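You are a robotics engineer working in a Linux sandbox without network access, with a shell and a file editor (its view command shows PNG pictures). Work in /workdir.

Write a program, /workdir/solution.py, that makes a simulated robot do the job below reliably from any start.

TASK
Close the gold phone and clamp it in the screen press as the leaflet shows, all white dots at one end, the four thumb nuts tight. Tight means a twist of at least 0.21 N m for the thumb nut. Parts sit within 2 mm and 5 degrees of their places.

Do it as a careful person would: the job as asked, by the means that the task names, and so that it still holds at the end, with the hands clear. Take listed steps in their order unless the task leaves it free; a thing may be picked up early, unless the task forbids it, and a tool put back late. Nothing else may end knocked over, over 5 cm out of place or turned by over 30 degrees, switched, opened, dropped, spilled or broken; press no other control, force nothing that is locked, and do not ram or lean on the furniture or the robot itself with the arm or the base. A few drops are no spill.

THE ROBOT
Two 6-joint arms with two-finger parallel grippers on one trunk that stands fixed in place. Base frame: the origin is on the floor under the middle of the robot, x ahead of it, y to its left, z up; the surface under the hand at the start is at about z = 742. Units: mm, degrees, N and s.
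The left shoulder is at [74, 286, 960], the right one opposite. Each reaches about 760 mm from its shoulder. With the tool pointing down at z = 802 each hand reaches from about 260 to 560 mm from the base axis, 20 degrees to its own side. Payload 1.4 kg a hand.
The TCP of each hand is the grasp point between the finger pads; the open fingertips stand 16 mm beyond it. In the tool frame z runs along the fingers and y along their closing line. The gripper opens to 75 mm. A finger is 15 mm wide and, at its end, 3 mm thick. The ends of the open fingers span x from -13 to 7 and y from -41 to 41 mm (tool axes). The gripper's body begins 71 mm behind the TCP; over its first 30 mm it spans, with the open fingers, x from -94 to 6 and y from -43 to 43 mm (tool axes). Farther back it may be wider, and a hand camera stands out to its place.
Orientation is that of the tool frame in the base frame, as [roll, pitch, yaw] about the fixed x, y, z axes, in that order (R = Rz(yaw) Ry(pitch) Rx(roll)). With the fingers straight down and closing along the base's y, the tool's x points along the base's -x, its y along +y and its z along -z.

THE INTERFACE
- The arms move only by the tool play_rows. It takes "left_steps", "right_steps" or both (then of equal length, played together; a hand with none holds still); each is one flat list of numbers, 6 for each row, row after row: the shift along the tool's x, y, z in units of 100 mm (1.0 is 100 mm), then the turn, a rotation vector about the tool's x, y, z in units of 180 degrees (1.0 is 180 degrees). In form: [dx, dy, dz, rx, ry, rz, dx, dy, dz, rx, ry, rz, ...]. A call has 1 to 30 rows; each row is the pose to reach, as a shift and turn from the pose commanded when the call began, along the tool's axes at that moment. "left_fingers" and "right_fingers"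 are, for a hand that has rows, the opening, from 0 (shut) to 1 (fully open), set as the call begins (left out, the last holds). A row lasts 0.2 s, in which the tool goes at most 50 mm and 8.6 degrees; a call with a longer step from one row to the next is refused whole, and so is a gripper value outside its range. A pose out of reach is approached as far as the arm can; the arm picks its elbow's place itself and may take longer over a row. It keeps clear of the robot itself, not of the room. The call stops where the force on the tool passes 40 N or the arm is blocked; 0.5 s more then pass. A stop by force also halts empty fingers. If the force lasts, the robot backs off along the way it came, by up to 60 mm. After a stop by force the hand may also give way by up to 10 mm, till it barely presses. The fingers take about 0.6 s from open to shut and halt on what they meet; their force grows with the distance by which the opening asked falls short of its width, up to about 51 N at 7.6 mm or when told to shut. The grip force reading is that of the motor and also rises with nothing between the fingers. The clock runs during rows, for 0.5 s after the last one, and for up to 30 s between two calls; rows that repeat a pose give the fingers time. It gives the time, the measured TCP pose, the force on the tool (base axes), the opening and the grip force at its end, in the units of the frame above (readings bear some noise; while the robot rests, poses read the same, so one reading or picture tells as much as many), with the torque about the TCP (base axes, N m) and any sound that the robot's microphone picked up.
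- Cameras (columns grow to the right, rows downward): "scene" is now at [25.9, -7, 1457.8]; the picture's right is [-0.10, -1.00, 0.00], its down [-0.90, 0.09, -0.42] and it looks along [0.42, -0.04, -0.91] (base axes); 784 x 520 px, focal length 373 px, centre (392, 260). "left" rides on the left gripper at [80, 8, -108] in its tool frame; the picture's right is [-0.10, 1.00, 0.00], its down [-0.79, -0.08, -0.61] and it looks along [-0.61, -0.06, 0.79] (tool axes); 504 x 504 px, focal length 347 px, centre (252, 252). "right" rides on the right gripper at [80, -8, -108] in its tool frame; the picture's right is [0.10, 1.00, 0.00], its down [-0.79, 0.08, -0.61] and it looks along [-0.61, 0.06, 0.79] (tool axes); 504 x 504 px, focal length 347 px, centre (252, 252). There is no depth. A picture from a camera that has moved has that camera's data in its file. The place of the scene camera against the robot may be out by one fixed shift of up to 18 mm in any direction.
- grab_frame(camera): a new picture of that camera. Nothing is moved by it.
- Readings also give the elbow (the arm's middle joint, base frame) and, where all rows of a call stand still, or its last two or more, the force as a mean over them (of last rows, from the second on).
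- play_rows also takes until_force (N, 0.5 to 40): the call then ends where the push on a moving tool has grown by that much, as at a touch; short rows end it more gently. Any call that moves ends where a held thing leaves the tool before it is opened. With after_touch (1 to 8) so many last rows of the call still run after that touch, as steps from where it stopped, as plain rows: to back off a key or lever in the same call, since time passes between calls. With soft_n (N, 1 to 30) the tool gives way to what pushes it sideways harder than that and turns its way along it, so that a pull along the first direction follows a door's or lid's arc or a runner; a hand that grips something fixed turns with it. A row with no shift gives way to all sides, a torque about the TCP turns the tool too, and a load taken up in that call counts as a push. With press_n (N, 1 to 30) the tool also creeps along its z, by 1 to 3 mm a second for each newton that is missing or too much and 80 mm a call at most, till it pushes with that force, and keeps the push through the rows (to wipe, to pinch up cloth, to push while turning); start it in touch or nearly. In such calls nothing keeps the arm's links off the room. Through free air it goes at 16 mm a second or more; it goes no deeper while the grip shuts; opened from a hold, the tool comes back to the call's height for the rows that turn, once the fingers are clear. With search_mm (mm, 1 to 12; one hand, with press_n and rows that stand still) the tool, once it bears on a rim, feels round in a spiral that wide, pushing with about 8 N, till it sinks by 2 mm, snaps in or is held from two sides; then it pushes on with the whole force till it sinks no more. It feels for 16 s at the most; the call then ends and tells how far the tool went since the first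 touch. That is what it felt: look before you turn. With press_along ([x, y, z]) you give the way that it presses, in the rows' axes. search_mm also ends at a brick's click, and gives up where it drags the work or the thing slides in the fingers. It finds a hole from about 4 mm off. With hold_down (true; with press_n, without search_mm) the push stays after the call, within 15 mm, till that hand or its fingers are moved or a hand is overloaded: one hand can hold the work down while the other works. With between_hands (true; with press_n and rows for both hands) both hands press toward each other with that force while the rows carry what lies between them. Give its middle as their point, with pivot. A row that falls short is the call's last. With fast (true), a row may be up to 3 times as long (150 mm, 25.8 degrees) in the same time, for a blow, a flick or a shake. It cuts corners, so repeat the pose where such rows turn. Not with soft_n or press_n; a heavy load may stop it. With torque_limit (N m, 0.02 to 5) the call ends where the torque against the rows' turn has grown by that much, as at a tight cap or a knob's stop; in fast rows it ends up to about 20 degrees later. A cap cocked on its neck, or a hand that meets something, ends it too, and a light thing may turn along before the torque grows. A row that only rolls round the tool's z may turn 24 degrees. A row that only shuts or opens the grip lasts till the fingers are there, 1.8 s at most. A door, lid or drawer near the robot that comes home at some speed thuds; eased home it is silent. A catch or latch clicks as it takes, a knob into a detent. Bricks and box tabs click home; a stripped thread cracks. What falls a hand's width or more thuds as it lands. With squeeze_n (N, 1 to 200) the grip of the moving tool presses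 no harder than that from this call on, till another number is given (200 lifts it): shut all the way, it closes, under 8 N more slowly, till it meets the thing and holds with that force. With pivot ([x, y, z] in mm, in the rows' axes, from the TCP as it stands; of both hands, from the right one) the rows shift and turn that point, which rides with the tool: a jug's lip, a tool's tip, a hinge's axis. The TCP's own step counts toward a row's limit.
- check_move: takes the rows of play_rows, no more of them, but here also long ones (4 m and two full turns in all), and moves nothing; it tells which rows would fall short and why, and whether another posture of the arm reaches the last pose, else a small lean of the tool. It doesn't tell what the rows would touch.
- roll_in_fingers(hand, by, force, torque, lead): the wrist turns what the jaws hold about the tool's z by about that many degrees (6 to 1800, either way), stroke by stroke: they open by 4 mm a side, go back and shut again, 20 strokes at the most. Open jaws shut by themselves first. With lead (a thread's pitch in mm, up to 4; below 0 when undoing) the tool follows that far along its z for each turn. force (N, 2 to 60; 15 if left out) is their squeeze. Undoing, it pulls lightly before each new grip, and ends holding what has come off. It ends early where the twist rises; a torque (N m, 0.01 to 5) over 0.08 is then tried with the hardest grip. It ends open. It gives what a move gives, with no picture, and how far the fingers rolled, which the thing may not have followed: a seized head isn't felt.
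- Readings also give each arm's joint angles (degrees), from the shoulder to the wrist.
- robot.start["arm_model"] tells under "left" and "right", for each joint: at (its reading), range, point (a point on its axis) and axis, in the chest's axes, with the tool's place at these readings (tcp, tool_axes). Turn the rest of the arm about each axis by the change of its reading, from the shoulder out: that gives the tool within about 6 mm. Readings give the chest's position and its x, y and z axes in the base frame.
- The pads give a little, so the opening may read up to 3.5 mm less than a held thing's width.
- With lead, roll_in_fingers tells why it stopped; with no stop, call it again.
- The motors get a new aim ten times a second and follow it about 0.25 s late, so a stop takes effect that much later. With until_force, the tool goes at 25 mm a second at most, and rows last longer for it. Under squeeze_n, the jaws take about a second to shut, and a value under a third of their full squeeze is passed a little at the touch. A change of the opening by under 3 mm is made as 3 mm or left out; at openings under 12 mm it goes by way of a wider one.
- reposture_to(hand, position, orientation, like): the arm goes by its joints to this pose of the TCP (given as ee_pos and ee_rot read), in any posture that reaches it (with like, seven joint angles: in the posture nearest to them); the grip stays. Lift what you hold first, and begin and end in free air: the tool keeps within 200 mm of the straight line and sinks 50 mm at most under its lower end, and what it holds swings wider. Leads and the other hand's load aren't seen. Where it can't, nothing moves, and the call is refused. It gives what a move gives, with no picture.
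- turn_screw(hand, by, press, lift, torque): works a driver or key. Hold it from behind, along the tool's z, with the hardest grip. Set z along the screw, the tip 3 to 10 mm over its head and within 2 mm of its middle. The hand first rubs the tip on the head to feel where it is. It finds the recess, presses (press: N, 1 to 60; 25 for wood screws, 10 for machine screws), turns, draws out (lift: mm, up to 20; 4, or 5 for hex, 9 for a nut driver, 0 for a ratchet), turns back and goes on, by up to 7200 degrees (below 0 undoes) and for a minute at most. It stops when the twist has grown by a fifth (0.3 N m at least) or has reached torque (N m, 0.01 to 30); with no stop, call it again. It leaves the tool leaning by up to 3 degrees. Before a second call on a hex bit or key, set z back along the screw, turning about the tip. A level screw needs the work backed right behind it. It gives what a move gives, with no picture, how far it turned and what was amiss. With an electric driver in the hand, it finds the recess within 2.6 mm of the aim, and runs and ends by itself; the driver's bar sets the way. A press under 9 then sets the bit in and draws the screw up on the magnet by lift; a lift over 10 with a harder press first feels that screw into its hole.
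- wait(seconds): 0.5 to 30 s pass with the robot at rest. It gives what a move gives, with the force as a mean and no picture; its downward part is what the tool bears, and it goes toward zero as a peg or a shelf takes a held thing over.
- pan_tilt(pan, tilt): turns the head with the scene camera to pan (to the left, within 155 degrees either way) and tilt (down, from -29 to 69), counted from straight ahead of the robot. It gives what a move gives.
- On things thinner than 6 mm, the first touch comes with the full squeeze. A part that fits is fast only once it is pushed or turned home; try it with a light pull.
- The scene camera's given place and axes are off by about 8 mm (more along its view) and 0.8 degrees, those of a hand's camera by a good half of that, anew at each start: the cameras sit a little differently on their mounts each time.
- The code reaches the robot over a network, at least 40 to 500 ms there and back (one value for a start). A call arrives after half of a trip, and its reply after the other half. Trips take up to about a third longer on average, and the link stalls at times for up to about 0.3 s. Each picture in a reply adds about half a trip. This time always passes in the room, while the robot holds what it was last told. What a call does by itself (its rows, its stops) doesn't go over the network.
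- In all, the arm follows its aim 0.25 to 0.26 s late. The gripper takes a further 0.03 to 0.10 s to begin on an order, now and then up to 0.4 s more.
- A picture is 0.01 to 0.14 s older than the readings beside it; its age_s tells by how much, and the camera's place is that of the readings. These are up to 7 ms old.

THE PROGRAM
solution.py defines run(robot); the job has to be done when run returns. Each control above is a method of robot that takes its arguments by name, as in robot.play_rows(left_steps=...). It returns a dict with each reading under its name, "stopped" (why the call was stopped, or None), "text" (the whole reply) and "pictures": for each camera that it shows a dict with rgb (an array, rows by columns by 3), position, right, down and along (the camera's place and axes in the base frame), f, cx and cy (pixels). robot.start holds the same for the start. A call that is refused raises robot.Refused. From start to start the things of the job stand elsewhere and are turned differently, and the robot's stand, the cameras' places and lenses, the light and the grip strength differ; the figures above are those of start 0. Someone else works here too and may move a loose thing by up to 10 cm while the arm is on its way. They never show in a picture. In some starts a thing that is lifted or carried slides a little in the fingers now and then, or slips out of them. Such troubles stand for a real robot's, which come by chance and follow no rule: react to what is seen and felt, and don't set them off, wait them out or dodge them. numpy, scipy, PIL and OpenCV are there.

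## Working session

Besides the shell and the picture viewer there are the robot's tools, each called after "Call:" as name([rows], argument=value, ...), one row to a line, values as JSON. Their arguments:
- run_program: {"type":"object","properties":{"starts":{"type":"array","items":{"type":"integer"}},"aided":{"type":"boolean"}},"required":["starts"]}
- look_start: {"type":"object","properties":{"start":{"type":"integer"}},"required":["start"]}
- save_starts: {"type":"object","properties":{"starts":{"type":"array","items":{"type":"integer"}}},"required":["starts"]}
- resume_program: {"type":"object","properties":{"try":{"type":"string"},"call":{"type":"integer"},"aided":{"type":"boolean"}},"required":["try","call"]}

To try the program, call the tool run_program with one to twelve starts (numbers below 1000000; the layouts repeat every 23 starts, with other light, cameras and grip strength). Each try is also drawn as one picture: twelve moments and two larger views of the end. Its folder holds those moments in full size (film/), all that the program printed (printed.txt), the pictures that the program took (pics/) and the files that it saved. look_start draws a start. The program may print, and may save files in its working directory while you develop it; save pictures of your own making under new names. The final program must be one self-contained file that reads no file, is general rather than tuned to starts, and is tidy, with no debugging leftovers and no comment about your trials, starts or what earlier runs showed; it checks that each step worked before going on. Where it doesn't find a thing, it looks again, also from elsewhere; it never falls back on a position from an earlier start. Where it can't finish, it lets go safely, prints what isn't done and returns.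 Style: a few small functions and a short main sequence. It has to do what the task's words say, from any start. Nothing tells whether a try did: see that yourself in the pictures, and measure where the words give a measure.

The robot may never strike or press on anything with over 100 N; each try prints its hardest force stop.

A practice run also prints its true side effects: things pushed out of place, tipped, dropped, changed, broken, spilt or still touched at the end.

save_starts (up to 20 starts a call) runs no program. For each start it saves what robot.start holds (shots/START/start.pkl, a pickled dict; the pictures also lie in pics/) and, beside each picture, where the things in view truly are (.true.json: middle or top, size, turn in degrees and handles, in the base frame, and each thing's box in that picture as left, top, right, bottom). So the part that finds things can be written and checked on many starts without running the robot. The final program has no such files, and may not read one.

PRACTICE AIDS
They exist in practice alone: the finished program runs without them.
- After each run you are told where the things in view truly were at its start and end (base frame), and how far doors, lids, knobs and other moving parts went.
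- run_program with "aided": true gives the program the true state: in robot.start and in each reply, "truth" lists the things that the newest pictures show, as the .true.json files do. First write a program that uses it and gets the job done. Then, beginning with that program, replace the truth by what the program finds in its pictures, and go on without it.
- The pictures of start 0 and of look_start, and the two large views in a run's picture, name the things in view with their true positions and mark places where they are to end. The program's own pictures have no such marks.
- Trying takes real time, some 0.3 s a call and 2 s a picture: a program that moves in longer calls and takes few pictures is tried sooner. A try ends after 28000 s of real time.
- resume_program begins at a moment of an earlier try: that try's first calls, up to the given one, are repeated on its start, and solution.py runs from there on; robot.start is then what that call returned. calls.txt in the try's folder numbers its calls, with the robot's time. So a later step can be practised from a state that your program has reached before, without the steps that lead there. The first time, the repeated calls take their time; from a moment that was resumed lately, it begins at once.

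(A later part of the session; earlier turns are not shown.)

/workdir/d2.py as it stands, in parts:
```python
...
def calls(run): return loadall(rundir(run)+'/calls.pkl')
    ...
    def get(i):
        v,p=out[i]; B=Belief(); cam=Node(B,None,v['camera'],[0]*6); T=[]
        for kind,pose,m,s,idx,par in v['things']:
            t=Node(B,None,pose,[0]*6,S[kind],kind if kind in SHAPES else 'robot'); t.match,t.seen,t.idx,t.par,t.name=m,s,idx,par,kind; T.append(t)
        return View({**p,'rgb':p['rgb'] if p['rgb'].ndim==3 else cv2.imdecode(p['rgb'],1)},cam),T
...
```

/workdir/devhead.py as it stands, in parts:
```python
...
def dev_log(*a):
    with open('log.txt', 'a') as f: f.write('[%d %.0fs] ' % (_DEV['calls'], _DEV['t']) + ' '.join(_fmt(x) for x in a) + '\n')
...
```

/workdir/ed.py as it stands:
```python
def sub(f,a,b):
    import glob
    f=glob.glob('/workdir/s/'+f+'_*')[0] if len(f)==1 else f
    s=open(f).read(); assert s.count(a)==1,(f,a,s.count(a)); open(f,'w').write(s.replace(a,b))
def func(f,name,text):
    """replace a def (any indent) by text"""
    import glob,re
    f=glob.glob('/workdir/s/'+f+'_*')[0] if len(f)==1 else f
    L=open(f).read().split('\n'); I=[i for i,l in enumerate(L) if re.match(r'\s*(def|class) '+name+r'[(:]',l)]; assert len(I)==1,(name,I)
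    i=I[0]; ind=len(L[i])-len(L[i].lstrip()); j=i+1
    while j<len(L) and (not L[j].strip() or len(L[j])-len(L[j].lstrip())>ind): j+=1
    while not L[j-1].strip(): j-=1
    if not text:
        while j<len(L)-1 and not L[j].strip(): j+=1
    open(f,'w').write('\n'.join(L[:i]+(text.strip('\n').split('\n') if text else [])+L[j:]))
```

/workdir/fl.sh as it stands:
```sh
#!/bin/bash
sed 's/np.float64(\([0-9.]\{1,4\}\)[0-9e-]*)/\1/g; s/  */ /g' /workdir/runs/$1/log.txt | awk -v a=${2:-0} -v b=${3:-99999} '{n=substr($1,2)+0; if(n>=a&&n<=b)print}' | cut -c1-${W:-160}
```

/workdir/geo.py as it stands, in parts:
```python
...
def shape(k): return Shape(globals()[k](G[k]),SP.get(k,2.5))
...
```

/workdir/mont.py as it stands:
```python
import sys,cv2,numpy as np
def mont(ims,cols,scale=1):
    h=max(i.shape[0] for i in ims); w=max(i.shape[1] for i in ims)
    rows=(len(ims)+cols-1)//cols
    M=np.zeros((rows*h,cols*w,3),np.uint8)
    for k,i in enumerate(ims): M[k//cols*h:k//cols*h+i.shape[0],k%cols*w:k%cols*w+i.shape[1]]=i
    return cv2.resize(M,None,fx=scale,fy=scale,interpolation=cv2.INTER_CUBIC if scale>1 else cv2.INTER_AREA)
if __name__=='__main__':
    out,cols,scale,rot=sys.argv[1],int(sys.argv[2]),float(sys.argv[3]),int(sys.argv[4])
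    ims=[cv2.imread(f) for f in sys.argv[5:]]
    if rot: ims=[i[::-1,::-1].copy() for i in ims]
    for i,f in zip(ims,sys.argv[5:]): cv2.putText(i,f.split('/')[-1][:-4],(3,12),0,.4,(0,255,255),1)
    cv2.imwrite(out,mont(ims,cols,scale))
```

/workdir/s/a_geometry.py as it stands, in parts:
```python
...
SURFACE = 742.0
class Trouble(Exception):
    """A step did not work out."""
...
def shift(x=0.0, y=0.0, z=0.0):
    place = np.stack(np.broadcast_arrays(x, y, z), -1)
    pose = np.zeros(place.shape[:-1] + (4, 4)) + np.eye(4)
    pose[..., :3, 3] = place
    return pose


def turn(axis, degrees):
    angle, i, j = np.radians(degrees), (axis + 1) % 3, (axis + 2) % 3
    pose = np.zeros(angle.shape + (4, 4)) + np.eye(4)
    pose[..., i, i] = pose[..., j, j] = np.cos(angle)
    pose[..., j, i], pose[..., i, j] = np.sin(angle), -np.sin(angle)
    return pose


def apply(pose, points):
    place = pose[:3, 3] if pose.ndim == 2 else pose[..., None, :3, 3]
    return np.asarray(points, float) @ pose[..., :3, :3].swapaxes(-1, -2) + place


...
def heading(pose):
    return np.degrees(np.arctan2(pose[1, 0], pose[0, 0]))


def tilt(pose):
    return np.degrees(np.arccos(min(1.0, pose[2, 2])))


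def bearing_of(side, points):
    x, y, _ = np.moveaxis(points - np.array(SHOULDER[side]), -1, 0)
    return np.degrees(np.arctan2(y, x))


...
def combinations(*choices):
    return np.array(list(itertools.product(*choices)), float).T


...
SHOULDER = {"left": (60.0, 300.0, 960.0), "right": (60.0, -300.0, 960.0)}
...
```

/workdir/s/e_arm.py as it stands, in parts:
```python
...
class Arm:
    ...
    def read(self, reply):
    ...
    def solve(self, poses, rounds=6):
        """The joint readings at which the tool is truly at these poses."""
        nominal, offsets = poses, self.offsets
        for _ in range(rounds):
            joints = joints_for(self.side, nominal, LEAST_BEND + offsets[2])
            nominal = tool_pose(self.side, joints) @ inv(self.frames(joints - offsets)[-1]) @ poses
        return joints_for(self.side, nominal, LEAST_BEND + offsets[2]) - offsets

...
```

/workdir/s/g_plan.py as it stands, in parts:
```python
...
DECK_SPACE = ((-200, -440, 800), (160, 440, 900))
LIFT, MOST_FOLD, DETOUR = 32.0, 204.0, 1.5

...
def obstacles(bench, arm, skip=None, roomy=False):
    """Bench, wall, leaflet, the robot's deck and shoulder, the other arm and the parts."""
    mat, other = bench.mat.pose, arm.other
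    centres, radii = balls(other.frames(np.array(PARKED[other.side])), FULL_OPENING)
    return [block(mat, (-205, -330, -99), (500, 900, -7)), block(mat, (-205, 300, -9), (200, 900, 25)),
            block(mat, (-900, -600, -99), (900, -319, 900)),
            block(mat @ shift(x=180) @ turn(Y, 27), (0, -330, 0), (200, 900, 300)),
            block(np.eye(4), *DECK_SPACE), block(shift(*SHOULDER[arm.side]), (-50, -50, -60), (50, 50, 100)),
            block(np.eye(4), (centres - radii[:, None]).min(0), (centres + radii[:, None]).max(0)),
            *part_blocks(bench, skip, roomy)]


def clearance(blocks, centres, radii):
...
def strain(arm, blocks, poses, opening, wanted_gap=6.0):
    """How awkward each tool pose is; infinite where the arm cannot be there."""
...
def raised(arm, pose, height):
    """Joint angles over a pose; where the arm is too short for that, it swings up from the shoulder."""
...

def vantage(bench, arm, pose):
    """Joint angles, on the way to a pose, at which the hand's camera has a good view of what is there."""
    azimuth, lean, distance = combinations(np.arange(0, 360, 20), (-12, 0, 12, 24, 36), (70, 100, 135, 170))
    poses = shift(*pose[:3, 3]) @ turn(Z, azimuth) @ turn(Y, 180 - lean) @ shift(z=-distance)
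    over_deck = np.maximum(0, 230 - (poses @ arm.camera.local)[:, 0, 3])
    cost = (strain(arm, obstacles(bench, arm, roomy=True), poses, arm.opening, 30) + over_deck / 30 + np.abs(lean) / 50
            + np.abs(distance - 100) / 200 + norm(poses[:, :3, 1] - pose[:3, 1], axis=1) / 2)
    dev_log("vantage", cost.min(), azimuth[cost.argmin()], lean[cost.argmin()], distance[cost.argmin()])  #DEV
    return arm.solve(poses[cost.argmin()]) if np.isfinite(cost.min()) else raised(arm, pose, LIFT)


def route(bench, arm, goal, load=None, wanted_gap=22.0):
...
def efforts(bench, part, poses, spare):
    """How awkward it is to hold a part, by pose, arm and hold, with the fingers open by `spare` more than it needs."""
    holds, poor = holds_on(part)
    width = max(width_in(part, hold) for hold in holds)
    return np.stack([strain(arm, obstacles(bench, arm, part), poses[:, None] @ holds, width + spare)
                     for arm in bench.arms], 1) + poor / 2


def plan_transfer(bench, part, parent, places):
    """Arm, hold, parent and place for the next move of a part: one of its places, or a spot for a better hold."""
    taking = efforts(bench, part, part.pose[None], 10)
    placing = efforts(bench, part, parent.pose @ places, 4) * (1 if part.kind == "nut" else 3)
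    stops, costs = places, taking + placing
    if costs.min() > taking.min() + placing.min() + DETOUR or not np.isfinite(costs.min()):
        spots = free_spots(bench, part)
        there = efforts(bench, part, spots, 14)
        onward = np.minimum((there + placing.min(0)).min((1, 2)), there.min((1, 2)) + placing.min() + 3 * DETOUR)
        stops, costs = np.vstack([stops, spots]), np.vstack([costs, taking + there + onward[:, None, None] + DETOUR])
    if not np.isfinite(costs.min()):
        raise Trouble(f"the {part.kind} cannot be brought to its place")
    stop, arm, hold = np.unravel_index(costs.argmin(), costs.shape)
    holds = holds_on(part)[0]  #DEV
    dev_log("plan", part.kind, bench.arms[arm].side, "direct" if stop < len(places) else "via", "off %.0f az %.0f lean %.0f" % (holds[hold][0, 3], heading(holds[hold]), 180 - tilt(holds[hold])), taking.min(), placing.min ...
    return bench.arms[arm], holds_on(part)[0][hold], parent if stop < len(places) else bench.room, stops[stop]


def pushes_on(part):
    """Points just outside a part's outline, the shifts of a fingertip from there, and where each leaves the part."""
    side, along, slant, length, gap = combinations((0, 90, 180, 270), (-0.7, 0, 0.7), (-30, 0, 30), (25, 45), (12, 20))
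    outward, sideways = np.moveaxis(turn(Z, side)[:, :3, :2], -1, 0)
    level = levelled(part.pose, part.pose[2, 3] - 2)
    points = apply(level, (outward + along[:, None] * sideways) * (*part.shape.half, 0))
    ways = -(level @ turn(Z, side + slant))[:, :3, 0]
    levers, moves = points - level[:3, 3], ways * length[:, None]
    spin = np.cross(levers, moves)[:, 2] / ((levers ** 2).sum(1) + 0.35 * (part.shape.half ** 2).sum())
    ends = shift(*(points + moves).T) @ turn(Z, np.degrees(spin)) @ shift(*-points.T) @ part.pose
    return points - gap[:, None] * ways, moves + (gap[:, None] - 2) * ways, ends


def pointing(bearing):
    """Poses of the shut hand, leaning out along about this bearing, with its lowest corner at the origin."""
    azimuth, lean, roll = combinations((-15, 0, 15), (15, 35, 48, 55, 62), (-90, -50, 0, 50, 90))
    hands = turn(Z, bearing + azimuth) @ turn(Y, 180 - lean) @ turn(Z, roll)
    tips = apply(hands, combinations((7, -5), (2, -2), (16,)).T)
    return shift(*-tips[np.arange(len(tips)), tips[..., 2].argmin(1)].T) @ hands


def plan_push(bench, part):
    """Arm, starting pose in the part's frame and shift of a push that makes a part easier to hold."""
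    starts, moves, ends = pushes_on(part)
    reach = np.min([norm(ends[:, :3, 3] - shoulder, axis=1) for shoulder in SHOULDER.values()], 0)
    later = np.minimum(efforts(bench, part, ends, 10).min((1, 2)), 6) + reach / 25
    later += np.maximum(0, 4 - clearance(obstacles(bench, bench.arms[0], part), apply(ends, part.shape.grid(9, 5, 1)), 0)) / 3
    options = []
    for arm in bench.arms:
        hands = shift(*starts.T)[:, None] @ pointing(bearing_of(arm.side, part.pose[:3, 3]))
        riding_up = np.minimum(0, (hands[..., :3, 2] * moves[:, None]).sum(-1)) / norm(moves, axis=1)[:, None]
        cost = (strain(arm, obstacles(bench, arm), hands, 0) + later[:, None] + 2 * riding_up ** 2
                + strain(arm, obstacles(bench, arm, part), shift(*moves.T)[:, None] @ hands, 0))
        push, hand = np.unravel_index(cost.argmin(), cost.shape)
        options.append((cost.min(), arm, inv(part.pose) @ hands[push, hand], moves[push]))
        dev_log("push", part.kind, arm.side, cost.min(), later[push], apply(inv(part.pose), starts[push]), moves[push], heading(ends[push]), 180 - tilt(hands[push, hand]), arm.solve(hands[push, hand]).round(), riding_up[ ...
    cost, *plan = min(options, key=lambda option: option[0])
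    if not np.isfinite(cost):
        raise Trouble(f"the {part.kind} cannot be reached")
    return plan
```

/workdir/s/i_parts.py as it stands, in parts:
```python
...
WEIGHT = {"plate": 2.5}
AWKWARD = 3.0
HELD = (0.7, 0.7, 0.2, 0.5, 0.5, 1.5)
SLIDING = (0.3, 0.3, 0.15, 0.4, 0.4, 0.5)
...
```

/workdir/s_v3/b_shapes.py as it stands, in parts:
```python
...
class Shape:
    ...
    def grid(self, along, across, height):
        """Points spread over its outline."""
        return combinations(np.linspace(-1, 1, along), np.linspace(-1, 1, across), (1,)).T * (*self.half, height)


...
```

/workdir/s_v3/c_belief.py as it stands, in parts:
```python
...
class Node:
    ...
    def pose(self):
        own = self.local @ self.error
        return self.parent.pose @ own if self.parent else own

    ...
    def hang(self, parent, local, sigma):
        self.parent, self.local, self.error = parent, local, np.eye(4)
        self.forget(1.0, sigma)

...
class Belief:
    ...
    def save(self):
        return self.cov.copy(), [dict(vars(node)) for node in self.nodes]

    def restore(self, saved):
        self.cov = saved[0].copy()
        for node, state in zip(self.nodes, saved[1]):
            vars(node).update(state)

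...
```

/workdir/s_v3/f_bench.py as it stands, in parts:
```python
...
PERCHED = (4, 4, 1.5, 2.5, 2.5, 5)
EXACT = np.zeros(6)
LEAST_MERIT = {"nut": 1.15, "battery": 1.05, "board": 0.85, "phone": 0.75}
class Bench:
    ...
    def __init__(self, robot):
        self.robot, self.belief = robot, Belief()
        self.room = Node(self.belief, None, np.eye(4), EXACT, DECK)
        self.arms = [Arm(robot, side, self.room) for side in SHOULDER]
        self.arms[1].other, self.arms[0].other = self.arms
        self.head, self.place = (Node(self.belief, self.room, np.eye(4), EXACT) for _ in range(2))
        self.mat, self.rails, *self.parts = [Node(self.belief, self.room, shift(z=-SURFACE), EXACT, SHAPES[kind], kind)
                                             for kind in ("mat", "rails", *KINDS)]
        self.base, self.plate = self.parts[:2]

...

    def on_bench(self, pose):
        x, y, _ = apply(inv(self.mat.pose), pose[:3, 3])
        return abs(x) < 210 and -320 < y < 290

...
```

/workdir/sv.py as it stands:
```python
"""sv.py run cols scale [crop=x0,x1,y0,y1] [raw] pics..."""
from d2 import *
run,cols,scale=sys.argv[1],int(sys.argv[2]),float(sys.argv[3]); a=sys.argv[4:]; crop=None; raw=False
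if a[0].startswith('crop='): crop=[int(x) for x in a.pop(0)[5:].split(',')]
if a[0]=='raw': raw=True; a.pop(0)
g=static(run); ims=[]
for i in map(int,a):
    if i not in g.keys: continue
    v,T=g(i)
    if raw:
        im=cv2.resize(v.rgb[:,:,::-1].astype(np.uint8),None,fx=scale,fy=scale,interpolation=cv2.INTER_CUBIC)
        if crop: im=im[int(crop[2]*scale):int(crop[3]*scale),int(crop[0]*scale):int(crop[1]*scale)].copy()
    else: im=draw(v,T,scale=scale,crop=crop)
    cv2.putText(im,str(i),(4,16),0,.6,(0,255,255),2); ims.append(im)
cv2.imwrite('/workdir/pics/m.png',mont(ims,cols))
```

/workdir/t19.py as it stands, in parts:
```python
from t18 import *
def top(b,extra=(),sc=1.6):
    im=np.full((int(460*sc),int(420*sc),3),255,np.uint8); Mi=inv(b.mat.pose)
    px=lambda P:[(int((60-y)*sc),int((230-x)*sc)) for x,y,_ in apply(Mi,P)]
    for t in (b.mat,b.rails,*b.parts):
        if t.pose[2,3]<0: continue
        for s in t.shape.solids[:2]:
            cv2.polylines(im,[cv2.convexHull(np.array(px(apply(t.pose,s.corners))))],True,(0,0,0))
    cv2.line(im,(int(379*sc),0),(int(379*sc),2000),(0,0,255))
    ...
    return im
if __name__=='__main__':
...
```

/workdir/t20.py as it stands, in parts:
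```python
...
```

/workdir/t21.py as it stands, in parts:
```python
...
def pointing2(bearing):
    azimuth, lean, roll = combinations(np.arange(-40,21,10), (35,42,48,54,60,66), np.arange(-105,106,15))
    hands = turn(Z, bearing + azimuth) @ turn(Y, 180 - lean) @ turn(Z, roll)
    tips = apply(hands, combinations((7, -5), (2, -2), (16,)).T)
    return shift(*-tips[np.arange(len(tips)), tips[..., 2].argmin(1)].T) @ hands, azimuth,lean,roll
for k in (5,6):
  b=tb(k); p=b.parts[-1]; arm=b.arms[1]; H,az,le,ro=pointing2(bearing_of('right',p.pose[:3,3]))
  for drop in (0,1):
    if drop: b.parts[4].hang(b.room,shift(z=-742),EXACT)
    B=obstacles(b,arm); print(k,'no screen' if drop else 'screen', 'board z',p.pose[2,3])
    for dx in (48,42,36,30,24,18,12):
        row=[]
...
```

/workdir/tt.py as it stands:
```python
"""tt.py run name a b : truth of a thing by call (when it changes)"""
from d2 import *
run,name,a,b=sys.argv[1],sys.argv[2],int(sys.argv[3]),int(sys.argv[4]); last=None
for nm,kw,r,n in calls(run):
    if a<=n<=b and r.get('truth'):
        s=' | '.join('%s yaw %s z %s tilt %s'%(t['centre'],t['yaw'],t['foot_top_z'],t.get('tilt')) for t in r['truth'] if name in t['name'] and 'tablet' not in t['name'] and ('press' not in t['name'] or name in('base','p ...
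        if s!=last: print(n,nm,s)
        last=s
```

```bash
cd /workdir && sed -i "s/arm=b.arms\[1\]/arm=b.arms[0]/; s/bearing_of('right'/bearing_of('left'/; s/np.arange(-40,21,10)/np.arange(-30,31,10)/; s/(48,42,36,30,24,18,12)/(42,30,18,0,-20)/; s/B=obstacles(b,arm)/B=obstacles(b,arm,p)/" t21.py && python3 t21.py 2>&1 | tail -70; grep -h " push " runs/027_start6/log.txt | sed 's/  */ /g' | cut -c1-170 | head -4; python3 tt.py 027_start5 board 0 340 | head
```

```text
5 screen board z 740.0
42       -          |       -          |       -          |       -          |       -         
30       -          |       -          |       -          |       -          |       -         
18       -          |       -          |       -          |       -          |       -         
0       -          |       -          |       -          |       -          |   4: -10,60,  60
-20       -          |       -          |       -          |  10: -20,54,  60 |  16: -20,54,  75
5 no screen board z 740.0
42  65:   0,48, 105 |  38:  20,54, -90 |  21:  20,54, -90 |  11: -10,60,  75 |       -         
30  78:  20,48, -90 |  48:  20,48, -90 |  29:  20,54, -90 |  12:  10,60, -75 |   3:  20,60, -75
18  92:  20,48, -90 |  62:  20,48, -90 |  37:  10,54, -90 |  19:  20,54, -90 |   5: -20,60,  75
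0  57:  10,42, -90 |  51:   0,48, -90 |  40:   0,54, -75 |  23:   0,54, -90 |  14: -30,60,  75
-20  60: -10,42,  90 |  48: -10,48,  90 |  48: -20,48,  90 |  43: -20,54,  75 |  28: -10,60,  75
6 screen board z 740.0
42       -          |  55: -10,48,  45 |  64: -10,42,  90 |  48: -10,48,  90 |  32: -10,54,  75
30       -          |  72: -10,42,  75 |  81: -10,42,  90 |  61: -10,48,  90 |  44:   0,48, 105
18       -          |  94: -10,42,  75 |  93: -10,42,  90 |  74: -10,48,  90 |  52:   0,48, 105
0       -          | 116: -20,35,  90 | 125:   0,42, 105 |  95:   0,48, 105 |  76:   0,48, 105
-20  22:  20,48,  90 | 162: -20,35,  90 | 150:   0,42, 105 | 116:   0,42, 105 |  92:   0,48, 105
6 no screen board z 740.0
42 151:  10,42,-105 | 114:  10,42,-105 |  93:  10,42,-105 |  71: -10,48,  90 |  47: -10,54,  90
30 172:  10,42,-105 | 132:  10,42,-105 | 106:  10,42,-105 |  83: -10,48,  90 |  62:   0,48, 105
18 160:  20,35, -90 | 153:   0,42,-105 | 127:   0,42, 105 | 104:   0,48, 105 |  73:   0,48, 105
0  40:  20,48,  90 | 162: -10,42,  90 | 149:   0,42, 105 | 114:   0,48, 105 |  92:   0,48, 105
-20 239:   0,35,-105 | 207:   0,35,-105 | 162:   0,42,-105 | 131:   0,42,-105 | 103:   0,48, 105
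[93 194s] push board left 31.60 29.16 [-24.92 18.59 -1.77] [-47.92 -27. -0. ] -136.85 55.00 [-23. 85. 20. 23. 14. 62.] -0.26
[93 194s] push board right 35.10 34.51 [31.97 10.04 -0.42] [ 0.45 43. -0. ] -146.83 55.00 [ 32. 71. 49. -1. 18. -40.] 0.00
[111 235s] push board left 26.68 26.30 [-34.61 0.01 -1.88] [-57.29 -26.21 -0. ] -155.42 55.00 [-24. 76. 39. 13. 14. 62.] -0.31
[111 235s] push board right 28.36 26.30 [-34.61 0.01 -1.88] [-57.29 -26.21 -0. ] -155.42 55.00 [ 35. 83. 23. 13. 19. -38.] -0.80
0 start [697.0, -43.0, 744.0] yaw -95.0 z [740.0, 748.0] tilt 4
162 play_rows [701.0, -40.0, 744.0] yaw -95.0 z [740.0, 748.0] tilt 4
181 play_rows [704.0, -36.0, 744.0] yaw -95.0 z [740.0, 748.0] tilt 4
198 play_rows [706.0, -35.0, 744.0] yaw -95.0 z [740.0, 748.0] tilt 4
217 play_rows [710.0, -32.0, 744.0] yaw -95.0 z [740.0, 747.0] tilt 4
249 play_rows [712.0, -29.0, 744.0] yaw -95.0 z [740.0, 747.0] tilt 4
250 play_rows [712.0, -30.0, 744.0] yaw -95.0 z [740.0, 747.0] tilt 4
```

```bash
cd /workdir; W=150 ./fl.sh 027_start5 126 146 | grep -v "route\|steer\|push" | sed 's/robot:[0-9./]* //g' | head -50; python3 sv.py 027_start5 3 1 $(grep -a "\[12[89] \|\[139 \|\[146 " runs/027_start5/log.txt | grep -o "pic [0-9]*" | awk '{print $2}' | uniq) 2>&1 | tail -3
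```

```text
[126 193s] pic 30 base:0.90/196 pad:0.50/22 phone:0.93/337
[126 193s] misfit phone [ 0.43 -0.42 0.68 0.3 -0.09 0.07] 0.93
[126 193s] MARK phone
[129 199s] pic 31 base:0.96/169 pad:0.00/24 phone:0.89/184 batte:0.96/60 nut:0.97/78 nut:1.00/75
[129 199s] find board [574.66 -52.4 741.92] 145.17 0.20 79.68 0.05
[129 199s] find board [576.66 -50.4 741.92] 129.17 0.14 85.55 0.05
[129 199s] find board [573.66 -29.4 741.92] -94.83 0.03 118.31 0.05
[129 199s] find board [561.72 -42.24 757.01] 145.17 0.03 146.89 0.15
[129 199s] find board [563.57 -40.39 757.01] 129.17 0.04 157.37 0.15
[129 199s] find board [566.7 -24.82 749.81] -94.83 0.02 155.01 0.05
[129 199s] TROUBLE the board is not where it was
[129 199s] MARK trouble
[136 212s] pic 32 mat:0.90/20 base:0.96/128 plate:1.00/95 pad:0.98/18 pad:1.00/46 scree:0.86/34 phone:0.92/134 batte:0.98/73 nut:1.00/35 nut:1.00/30 n
[136 212s] find board [690.6 -33.7 742. ] -94.57 0.83 41.74 0.26
[136 212s] find board [690.6 -53.88 742. ] 89.43 0.33 59.93 0.22
[136 212s] find board [688.92 -32.01 742. ] -78.57 0.70 47.20 0.21
[136 212s] find board [687.01 -33.39 746.43] -94.57 0.82 51.28 0.26
[136 212s] find board [692.39 -54.09 741.02] 89.43 0.34 57.70 0.32
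[136 212s] find board [685.34 -31.72 746.75] -78.57 0.74 46.35 0.21
[136 212s] pic 32 mat:0.90/20 base:0.96/128 plate:1.00/95 pad:0.98/18 pad:1.00/46 scree:0.86/34 phone:0.92/134 batte:0.98/73 nut:1.00/35 nut:1.00/30 n
[139 221s] pic 33 base:0.96/167 pad:0.00/23 phone:0.90/178 batte:0.78/57 nut:0.97/78 nut:0.99/75
[139 221s] find board [ 633.75 -144.51 741.98] -46.29 0.89 15.37 0.07
[139 221s] find board [572.75 -53.51 741.98] 145.71 0.13 93.36 0.06
[139 221s] find board [ 637.75 -138.51 741.98] -30.29 0.92 14.20 0.06
[139 221s] find board [ 636.36 -147.07 740. ] -46.29 0.91 15.37 0.17
[139 221s] find board [560.02 -43.32 757. ] 145.71 0.03 168.06 0.16
[139 221s] find board [ 640.41 -141.01 740.03] -30.29 0.86 8.20 0.16
[139 221s] TROUBLE the board is not where it was
[139 221s] MARK trouble
[146 238s] pic 34 mat:0.90/9 scree:0.79/76 nut:0.97/69 board:0.14/169
[146 238s] pic 34 mat:0.80/9 scree:0.82/77 nut:0.97/69 board:0.09/158
[146 238s] second look [0.14] [0.08]
[146 238s] find board [693.33 -35.04 739.95] -94.18 0.91 98.89 0.39
[146 238s] find board [692.33 -56.04 739.95] 89.82 0.40 123.43 0.29
[146 238s] find board [694.33 -34.04 739.95] -110.18 0.90 90.99 0.29
[146 238s] find board [684.13 -36.34 746.67] -94.18 0.74 120.73 0.39
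[146 238s] find board [692.26 -56.04 740.09] 89.82 0.39 123.36 0.39
[146 238s] find board [685.1 -35.38 746.64] -110.18 0.55 123.32 0.29
[146 238s] TROUBLE the board is not where it was
[146 238s] MARK trouble
```

View /workdir/pics/m.png

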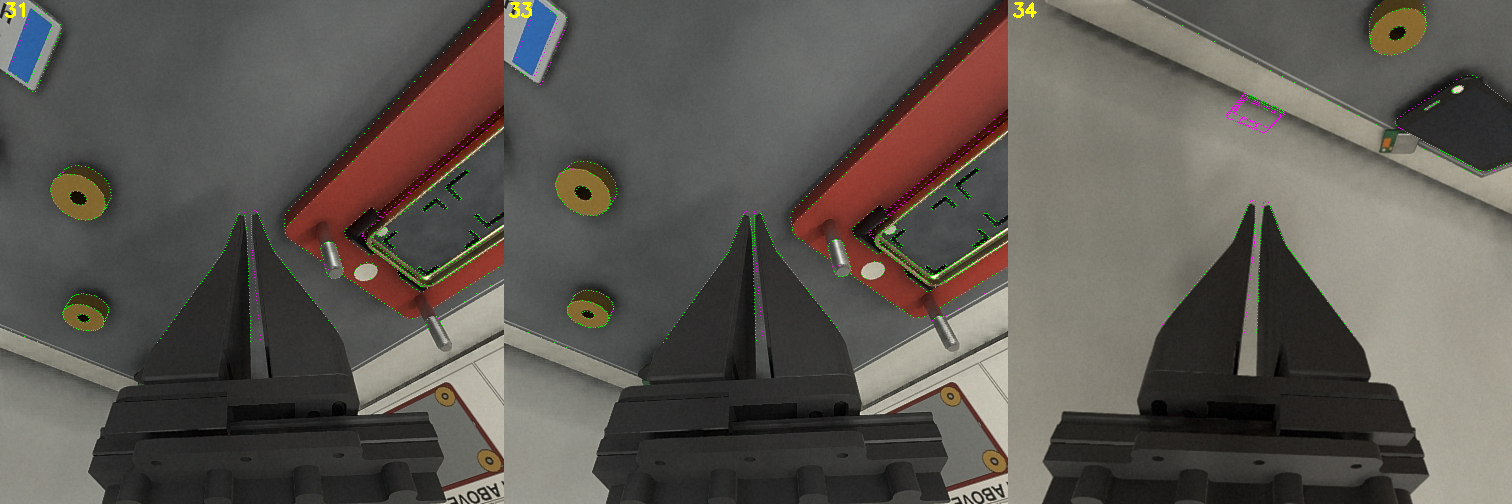

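```bash
cd /workdir && cat > drops.py <<'E'
from d2 import *
import re
for run in sorted(sum([glob.glob(f'runs/{r}_start*') for r in sys.argv[1:]],[])):
    L=open(run+'/log.txt').read().split('\n'); ev=[]; kind=None
    for l in L:
        m=re.match(r'\[(\d+) \d+s\]\s+grip (\w+)',l)
        if m: kind=m[2]; n0=int(m[1])
        if 'STOPPED' in l and 'left the tool' in l: ev.append((int(l[1:].split()[0]),kind,n0))
    if not ev: continue
    C={c[3]:c[2].get('truth') or [] for c in calls(run[5:])}
    for n,kind,n0 in ev:
        f=lambda k:[(tuple(map(int,t['centre'])),int(t['tilt'])) for t in C.get(k,[]) if t['name'].endswith(kind) and 'tablet' not in t['name']]
        k=next((k for k in range(n+3,n+15) if set(f(k))-set(f(n0))),None)
        print(run[5:],n,kind,n-n0,k and sorted(set(f(k))-set(f(n0))))
E
python3 drops.py 023 027 028 2>&1 | tail -50; cat runs/028_start*/log.txt | sed 's/\[[^]]*\]//g' | awk '$1=="find" && $4>0.7 {k=$2; if(!(k in m)||$6<m[k])m[k]=$6} END{for(k in m)print k,m[k]}'
```

```text
023_start0 100 phone 3 [((464, 71, 769), 4)]
023_start11 43 pad 3 [((433, 120, 755), 13)]
023_start11 428 screen 49 [((439, 98, 744), 0)]
023_start11 591 nut 3 None
023_start6 83 phone 2 [((343, 133, 745), 0)]
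023_start6 213 board 2 None
023_start6 1154 battery 70 [((382, 162, 756), 19)]
027_start11 383 screen 2 [((408, 43, 744), 0)]
027_start3 164 battery 2 [((564, -89, 744), 0)]
027_start4 41 pad 3 [((505, 54, 765), 4)]
027_start6 165 board 2 [((377, 78, 744), 0)]
027_start6 182 board 2 None
027_start6 202 board 3 [((368, 89, 744), 0)]
027_start6 220 board 3 [((389, 205, 772), 43)]
028_start13 267 screen 2 [((648, 50, 751), 0)]
028_start14 39 pad 2 [((363, 138, 744), 0)]
028_start16 41 pad 3 [((368, 118, 744), 0)]
028_start16 136 board 3 [((341, 11, 744), 0)]
028_start16 295 plate 2 [((367, 304, 756), 0)]
battery 0.53
screen 0.58
board 0.32
nut 0.51
pad 0.30
base 0.78
mat 0.45
phone 0.35
plate 0.43
```

```bash
cd /workdir && cat > e2.py <<'E'
from ed import *
func('g','vantage','''
def vantage(bench, arm, pose):
    """Joint angles, on the way to a pose, at which the hand's camera has a good view of what is there."""
    azimuth, lean, distance, short = combinations(range(0, 360, 20), range(-12, 37, 12), (70, 100, 135, 170), (0, 50, 100))
    poses = shift(*pose[:3, 3]) @ turn(Z, azimuth) @ turn(Y, 180 - lean) @ shift(short, 0, -distance)
    over_deck = np.maximum(0, 230 - (poses @ arm.camera.local)[:, 0, 3])
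    cost = (strain(arm, obstacles(bench, arm, roomy=True), poses, arm.opening, 30) + over_deck / 30 + short / 70
            + np.abs(lean) / 50 + np.abs(distance - 100) / 200 + norm(poses[:, :3, 1] - pose[:3, 1], axis=1) / 2)
    dev_log("vantage", cost.min(), azimuth[cost.argmin()], lean[cost.argmin()], distance[cost.argmin()], short[cost.argmin()])  #DEV
    return arm.solve(poses[cost.argmin()]) if np.isfinite(cost.min()) else raised(arm, pose, LIFT)
''')
sub('g','combinations((0, 90, 180, 270), (-0.7, 0, 0.7), (-30, 0, 30), (25, 45), (12, 20))','combinations(range(0, 360, 90), (-0.7, 0, 0.7), range(-40, 41, 20), (25, 45), (12, 20))')
sub('g','combinations((-15, 0, 15), (15, 35, 48, 55, 62), (-90, -50, 0, 50, 90))','combinations(range(-24, 25, 12), (15, 35, 47, 54, 61), (-90, -65, -40, 0, 40, 65, 90))')
func('g','plan_push','''
def remoteness(bench, part, poses):
    reach = np.min([norm(poses[:, :3, 3] - shoulder, axis=1) for shoulder in SHOULDER.values()], 0)
    return np.minimum(efforts(bench, part, poses, 10).min((1, 2)), 6) + np.abs(reach - 400) / 25


def plan_push(bench, part):
    """Arm, starting pose in the part's frame and shift of a push that makes a part easier to hold, if there is one."""
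    starts, moves, ends = pushes_on(part)
    gains = remoteness(bench, part, part.pose[None]) - remoteness(bench, part, ends)
    crowded = np.maximum(0, 4 - clearance(obstacles(bench, bench.arms[0], part), apply(ends, part.shape.grid(9, 5, 1)), 0))
    least, plan = np.inf, None
    for arm in bench.arms:
        before, after = obstacles(bench, arm), obstacles(bench, arm, part)
        for k in np.flatnonzero((gains > 0.3) & [bench.on_bench(end, margin=20) for end in ends]):
            hands = shift(*starts[k]) @ pointing(bearing_of(arm.side, starts[k]))
            riding_up = np.minimum(0, hands[:, :3, 2] @ moves[k]) / norm(moves[k])
            cost = (strain(arm, before, hands, 0) + strain(arm, after, shift(*moves[k]) @ hands, 0)
                    + 2 * riding_up ** 2 + crowded[k] / 3 - gains[k])
            if cost.min() < least:
                least, plan = cost.min(), (arm, inv(part.pose) @ hands[cost.argmin()], moves[k])
                note = (arm.side, least, gains[k], crowded[k], apply(inv(part.pose), starts[k]), moves[k], heading(ends[k]), 180 - tilt(hands[cost.argmin()]), arm.solve(hands[cost.argmin()]).round(), riding_up[cost.argmin()])  #DEV
    dev_log("push", part.kind, *(note if plan else ["none"]))  #DEV
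    return plan


def in_the_way(bench, part):
    """The nearest loose part without which this one could be held or pushed."""
    loose = [other for other in bench.parts[1:] if other is not part and other.parent is bench.room]
    for other in sorted(loose, key=lambda other: norm(other.pose[:3, 3] - part.pose[:3, 3]))[:4]:
        saved = bench.belief.save()
        other.hang(bench.room, NOWHERE, EXACT)
        helps = np.isfinite(efforts(bench, part, part.pose[None], 10).min()) or plan_push(bench, part)
        bench.belief.restore(saved)
        if helps:
            return other
    raise Trouble(f"the {part.kind} cannot be reached")
''')
sub('f','EXACT = np.zeros(6)','EXACT, NOWHERE = np.zeros(6), shift(z=-SURFACE)')
sub('f','self.room, shift(z=-SURFACE), EXACT','self.room, NOWHERE, EXACT')
func('f','on_bench','''
    def on_bench(self, pose, margin=0):
        x, y, _ = apply(inv(self.mat.pose), pose[:3, 3])
        return abs(x) < 210 - margin and margin - 320 < y < 290 - margin
''')
E
python3 e2.py; cat > t22.py <<'E'
from t19 import *
ims=[]
for k,i in ((5,-1),(6,-1),(20,6),(1,4),(2,4),(3,4),(14,4),(6,4)):
    b=tb(k); p=b.parts[i]; t=time.time(); print(k)
    for j in ((2,5) if i!=4 else (2,5,6,11)): b.parts[j].hang(b.base,shift(z=20),EXACT)
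    pl=plan_push(b,p)
    if not pl:
        o=in_the_way(b,p); print(o.kind); o.hang(b.room,NOWHERE,EXACT); pl=plan_push(b,p)
    arm,st,mv=pl; P=(p.pose@st@shift(z=16))[:3,3]; arm.opening=40; vantage(b,arm,p.pose@st); print('%.1f s'%(time.time()-t))
    ims.append(top(b,[(P,P+mv)],1.1)[:330])
cv2.imwrite('pics/m.png',mont(ims,4))
E
python3 t22.py 2>&1 | sed 's/  */ /g' | tail -50
```

```text
5
push board right 3.27 1.00 0.00 [-24.04 7.71 -2. ] [-38.89 -38.89 -0. ] -34.95 54.00 [26. 81. 26. 22. 21. 56.] -0.57
vantage 1.75 20.00 36.00 170.00 0.00
2.7 s
6
push board left -2.96 4.17 0.00 [-26.13 -8.43 -2. ] [-41.51 -36.08 -0. ] -42.34 47.00 [-23. 80. 25. 29. 8. 48.] -0.19
vantage 1.50 340.00 36.00 135.00 0.00
3.1 s
20
push battery right -5.60 6.35 0.00 [23.52 28.8 -2. ] [-55. -0. -0.] -135.62 35.00 [ 16. 69. 39. 37. 2. -37.] -0.56
vantage 1.35 0.00 36.00 135.00 0.00
4.7 s
1
push screen left -2.80 5.16 3.00 [-36.49 -47.64 -2. ] [-57.1 26.62 -0. ] 14.96 54.00 [-21. 78. 35. 16. -20. -81.] -0.71
vantage 2.00 340.00 36.00 170.00 0.00
2.8 s
2
push screen left -5.06 6.48 1.30 [ 6.84 -47.64 -2. ] [-57.1 26.62 -0. ] 34.68 47.00 [-16. 73. 39. 24. -18. -82.] -0.61
vantage 1.72 340.00 36.00 135.00 0.00
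4.9 s
3
push screen left -2.87 5.03 3.47 [73.18 4.1 -2. ] [-24.97 -49.01 -0. ] 33.01 61.00 [-15. 83. 31. 6. -9. -70.] -0.34
vantage 2.31 340.00 36.00 135.00 50.00
3.2 s
14
push screen left -4.62 5.71 0.71 [ -0. -48.85 -2. ] [-45.32 43.76 -0. ] 46.00 54.00 [-22. 75. 40. 13. -20. -81.] -0.55
vantage 1.88 340.00 36.00 170.00 0.00
4.3 s
6
push screen left -1.52 3.26 1.63 [ 6.84 -47.64 -2. ] [-56.13 28.6 -0. ] 32.68 54.00 [-22. 74. 44. 12. -20. -81.] -0.70
vantage 1.80 340.00 36.00 135.00 0.00
3.7 s
```

View /workdir/pics/m.png

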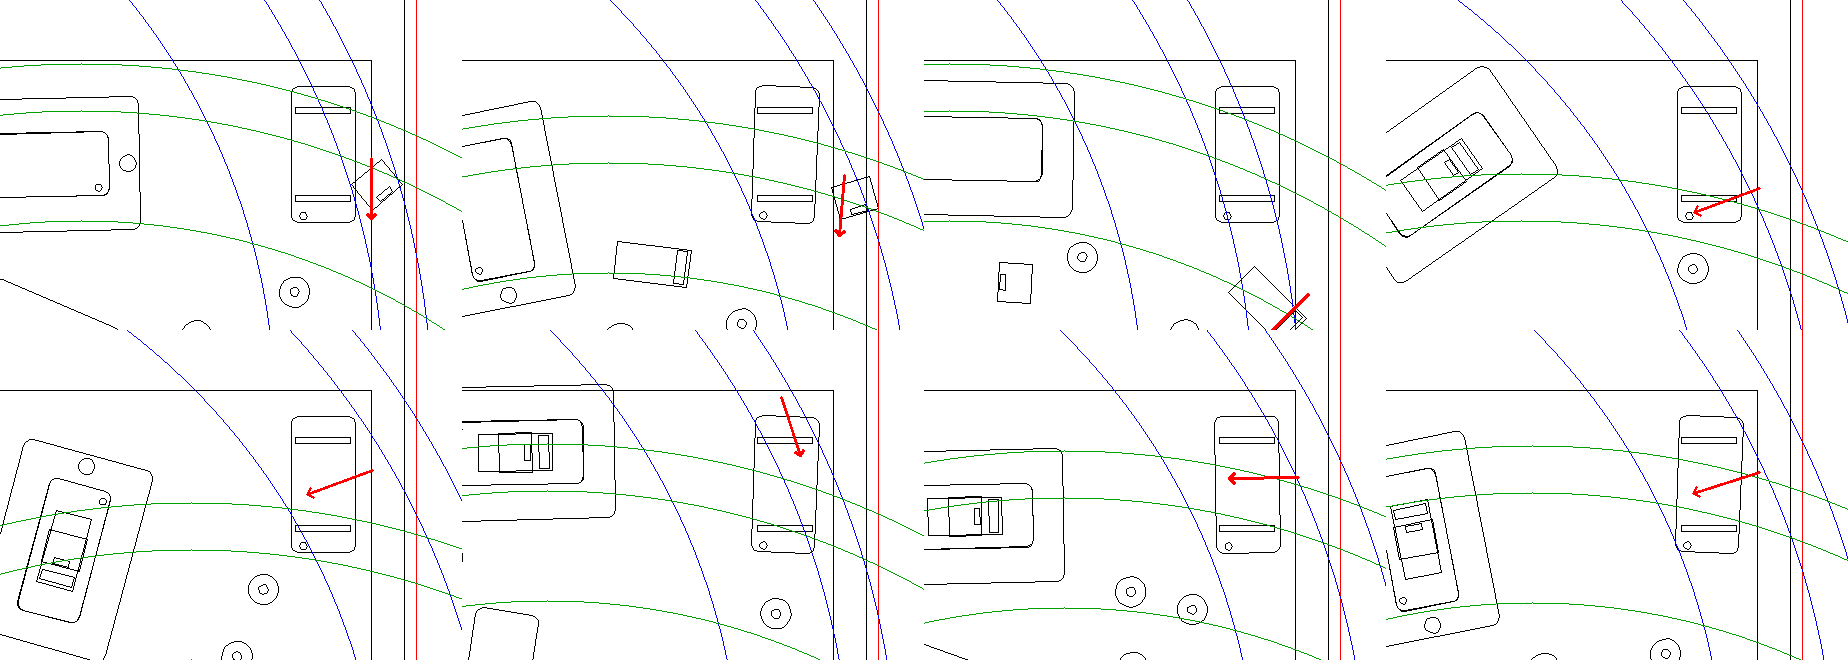

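```bash
cd /workdir && cat > e3.py <<'E'
from ed import *
func('g','remoteness','''
def remoteness(bench, part, poses):
    """How awkward a part is to hold at each pose, how far it is from easy reach and how near the wall."""
    reach = np.min([norm(poses[:, :3, 3] - shoulder, axis=1) for shoulder in SHOULDER.values()], 0)
    by_wall = np.maximum(0, WALL + 80 - (inv(bench.mat.pose) @ poses)[:, Y, 3])
    return np.minimum(efforts(bench, part, poses, 10).min((1, 2)), 6) + np.abs(reach - 450) / 15 + by_wall / 30
''')
sub('g','(900, -319, 900)','(900, WALL, 900)')
sub('g','LIFT, MOST_FOLD, DETOUR = 32.0, 204.0, 1.5','WALL, LIFT, MOST_FOLD, DETOUR = -319.0, 32.0, 204.0, 1.5')
sub('g','''"""Arm, starting pose in the part's frame and shift of a push that makes a part easier to hold, if there is one."""''','''"""The cost of the best push that makes a part easier to hold, and its arm, start in the part's frame and shift."""''')
sub('g','''  #DEV
    return plan
''','''  #DEV
    return least, plan
''')
func('g','in_the_way','''
def in_the_way(bench, part, push_cost):
    """The nearest loose part, if any, without which this one could be held, or pushed much more easily."""
    loose = [other for other in bench.parts[1:] if other is not part and other.parent is bench.room]
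    for other in sorted(loose, key=lambda other: norm(other.pose[:3, 3] - part.pose[:3, 3]))[:3]:
        saved = bench.belief.save()
        other.hang(bench.room, NOWHERE, EXACT)
        helps = least_effort(bench, part) < AWKWARD or plan_push(bench, part)[0] < push_cost - DETOUR
        bench.belief.restore(saved)
        if helps:
            return other
    return None
''')
sub('g','''def plan_transfer(''','''def least_effort(bench, part):
    return efforts(bench, part, part.pose[None], 10).min()


def plan_transfer(''')
sub('g','DETOUR = -319.0, 32.0, 204.0, 1.5','DETOUR, AWKWARD = -319.0, 32.0, 204.0, 1.5, 3.0')
sub('i','AWKWARD = 3.0\n','')
E
python3 e3.py; cat > t22.py <<'E'
from t19 import *
import d2
ims=[]
for k,i in ((5,-1),(6,-1),(20,6),(1,4)):
    b=tb(k); p=b.parts[i]; t=time.time(); print(k)
    for j in ((2,5) if i!=4 else (2,5,6,11)): b.parts[j].hang(b.base,shift(z=20),EXACT)
    A=[]
    for n in range(6):
        if least_effort(b,p)<AWKWARD+n: break
        c,pl=plan_push(b,p)
        if c>0 and (o:=in_the_way(b,p,c)): print('  move',o.kind); o.hang(b.room,NOWHERE,EXACT); continue
        if not pl: break
        arm,st,mv=pl; P=(p.pose@st@shift(z=16))[:3,3]; S,M,En=pushes_on(p); j=(norm(S-P,axis=1)+9*norm(M-mv,axis=1)).argmin(); A.append((P,P+mv)); p.hang(b.room,En[j],EXACT)
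    print('  effort',least_effort(b,p)); ims.append(top(b,A,1.1)[:400])
cv2.imwrite('pics/m.png',mont(ims,4))
E
python3 t22.py 2>&1 | sed 's/  */ /g' | tail -50
```

```text
5
push board right 2.77 1.50 0.00 [-24.04 7.71 -2. ] [-38.89 -38.89 -0. ] -34.95 54.00 [26. 81. 26. 22. 21. 56.] -0.57
push board left -4.07 6.43 0.00 [-30.17 25.39 -2. ] [-44.55 -44.55 -0. ] -95.24 61.00 [-27. 86. 26. 7. 9. 70.] -0.12
 move screen
push board left -4.07 6.43 0.00 [-30.17 25.39 -2. ] [-44.55 -44.55 -0. ] -95.24 61.00 [-27. 86. 26. 7. 9. 70.] -0.12
 effort 2.1793518706138593
6
push board left -3.50 5.69 0.00 [-24.04 20.24 -2. ] [-32.68 -12.54 -0. ] -119.13 54.00 [-21. 81. 30. 15. -8. -71.] -0.69
 effort 1.7530748234828446
20
push battery right -6.64 7.42 0.00 [-4.1 28.08 -2. ] [-51.68 -18.81 -0. ] -109.09 35.00 [ 20. 68. 43. 33. 3. -61.] -0.57
 effort 1.6785775693157825
1
push screen left -3.73 5.82 1.30 [ 6.84 -47.64 -2. ] [-57.1 26.62 -0. ] 34.68 61.00 [-19. 82. 32. 8. -22. -78.] -0.74
 effort 2.80230854486339
```

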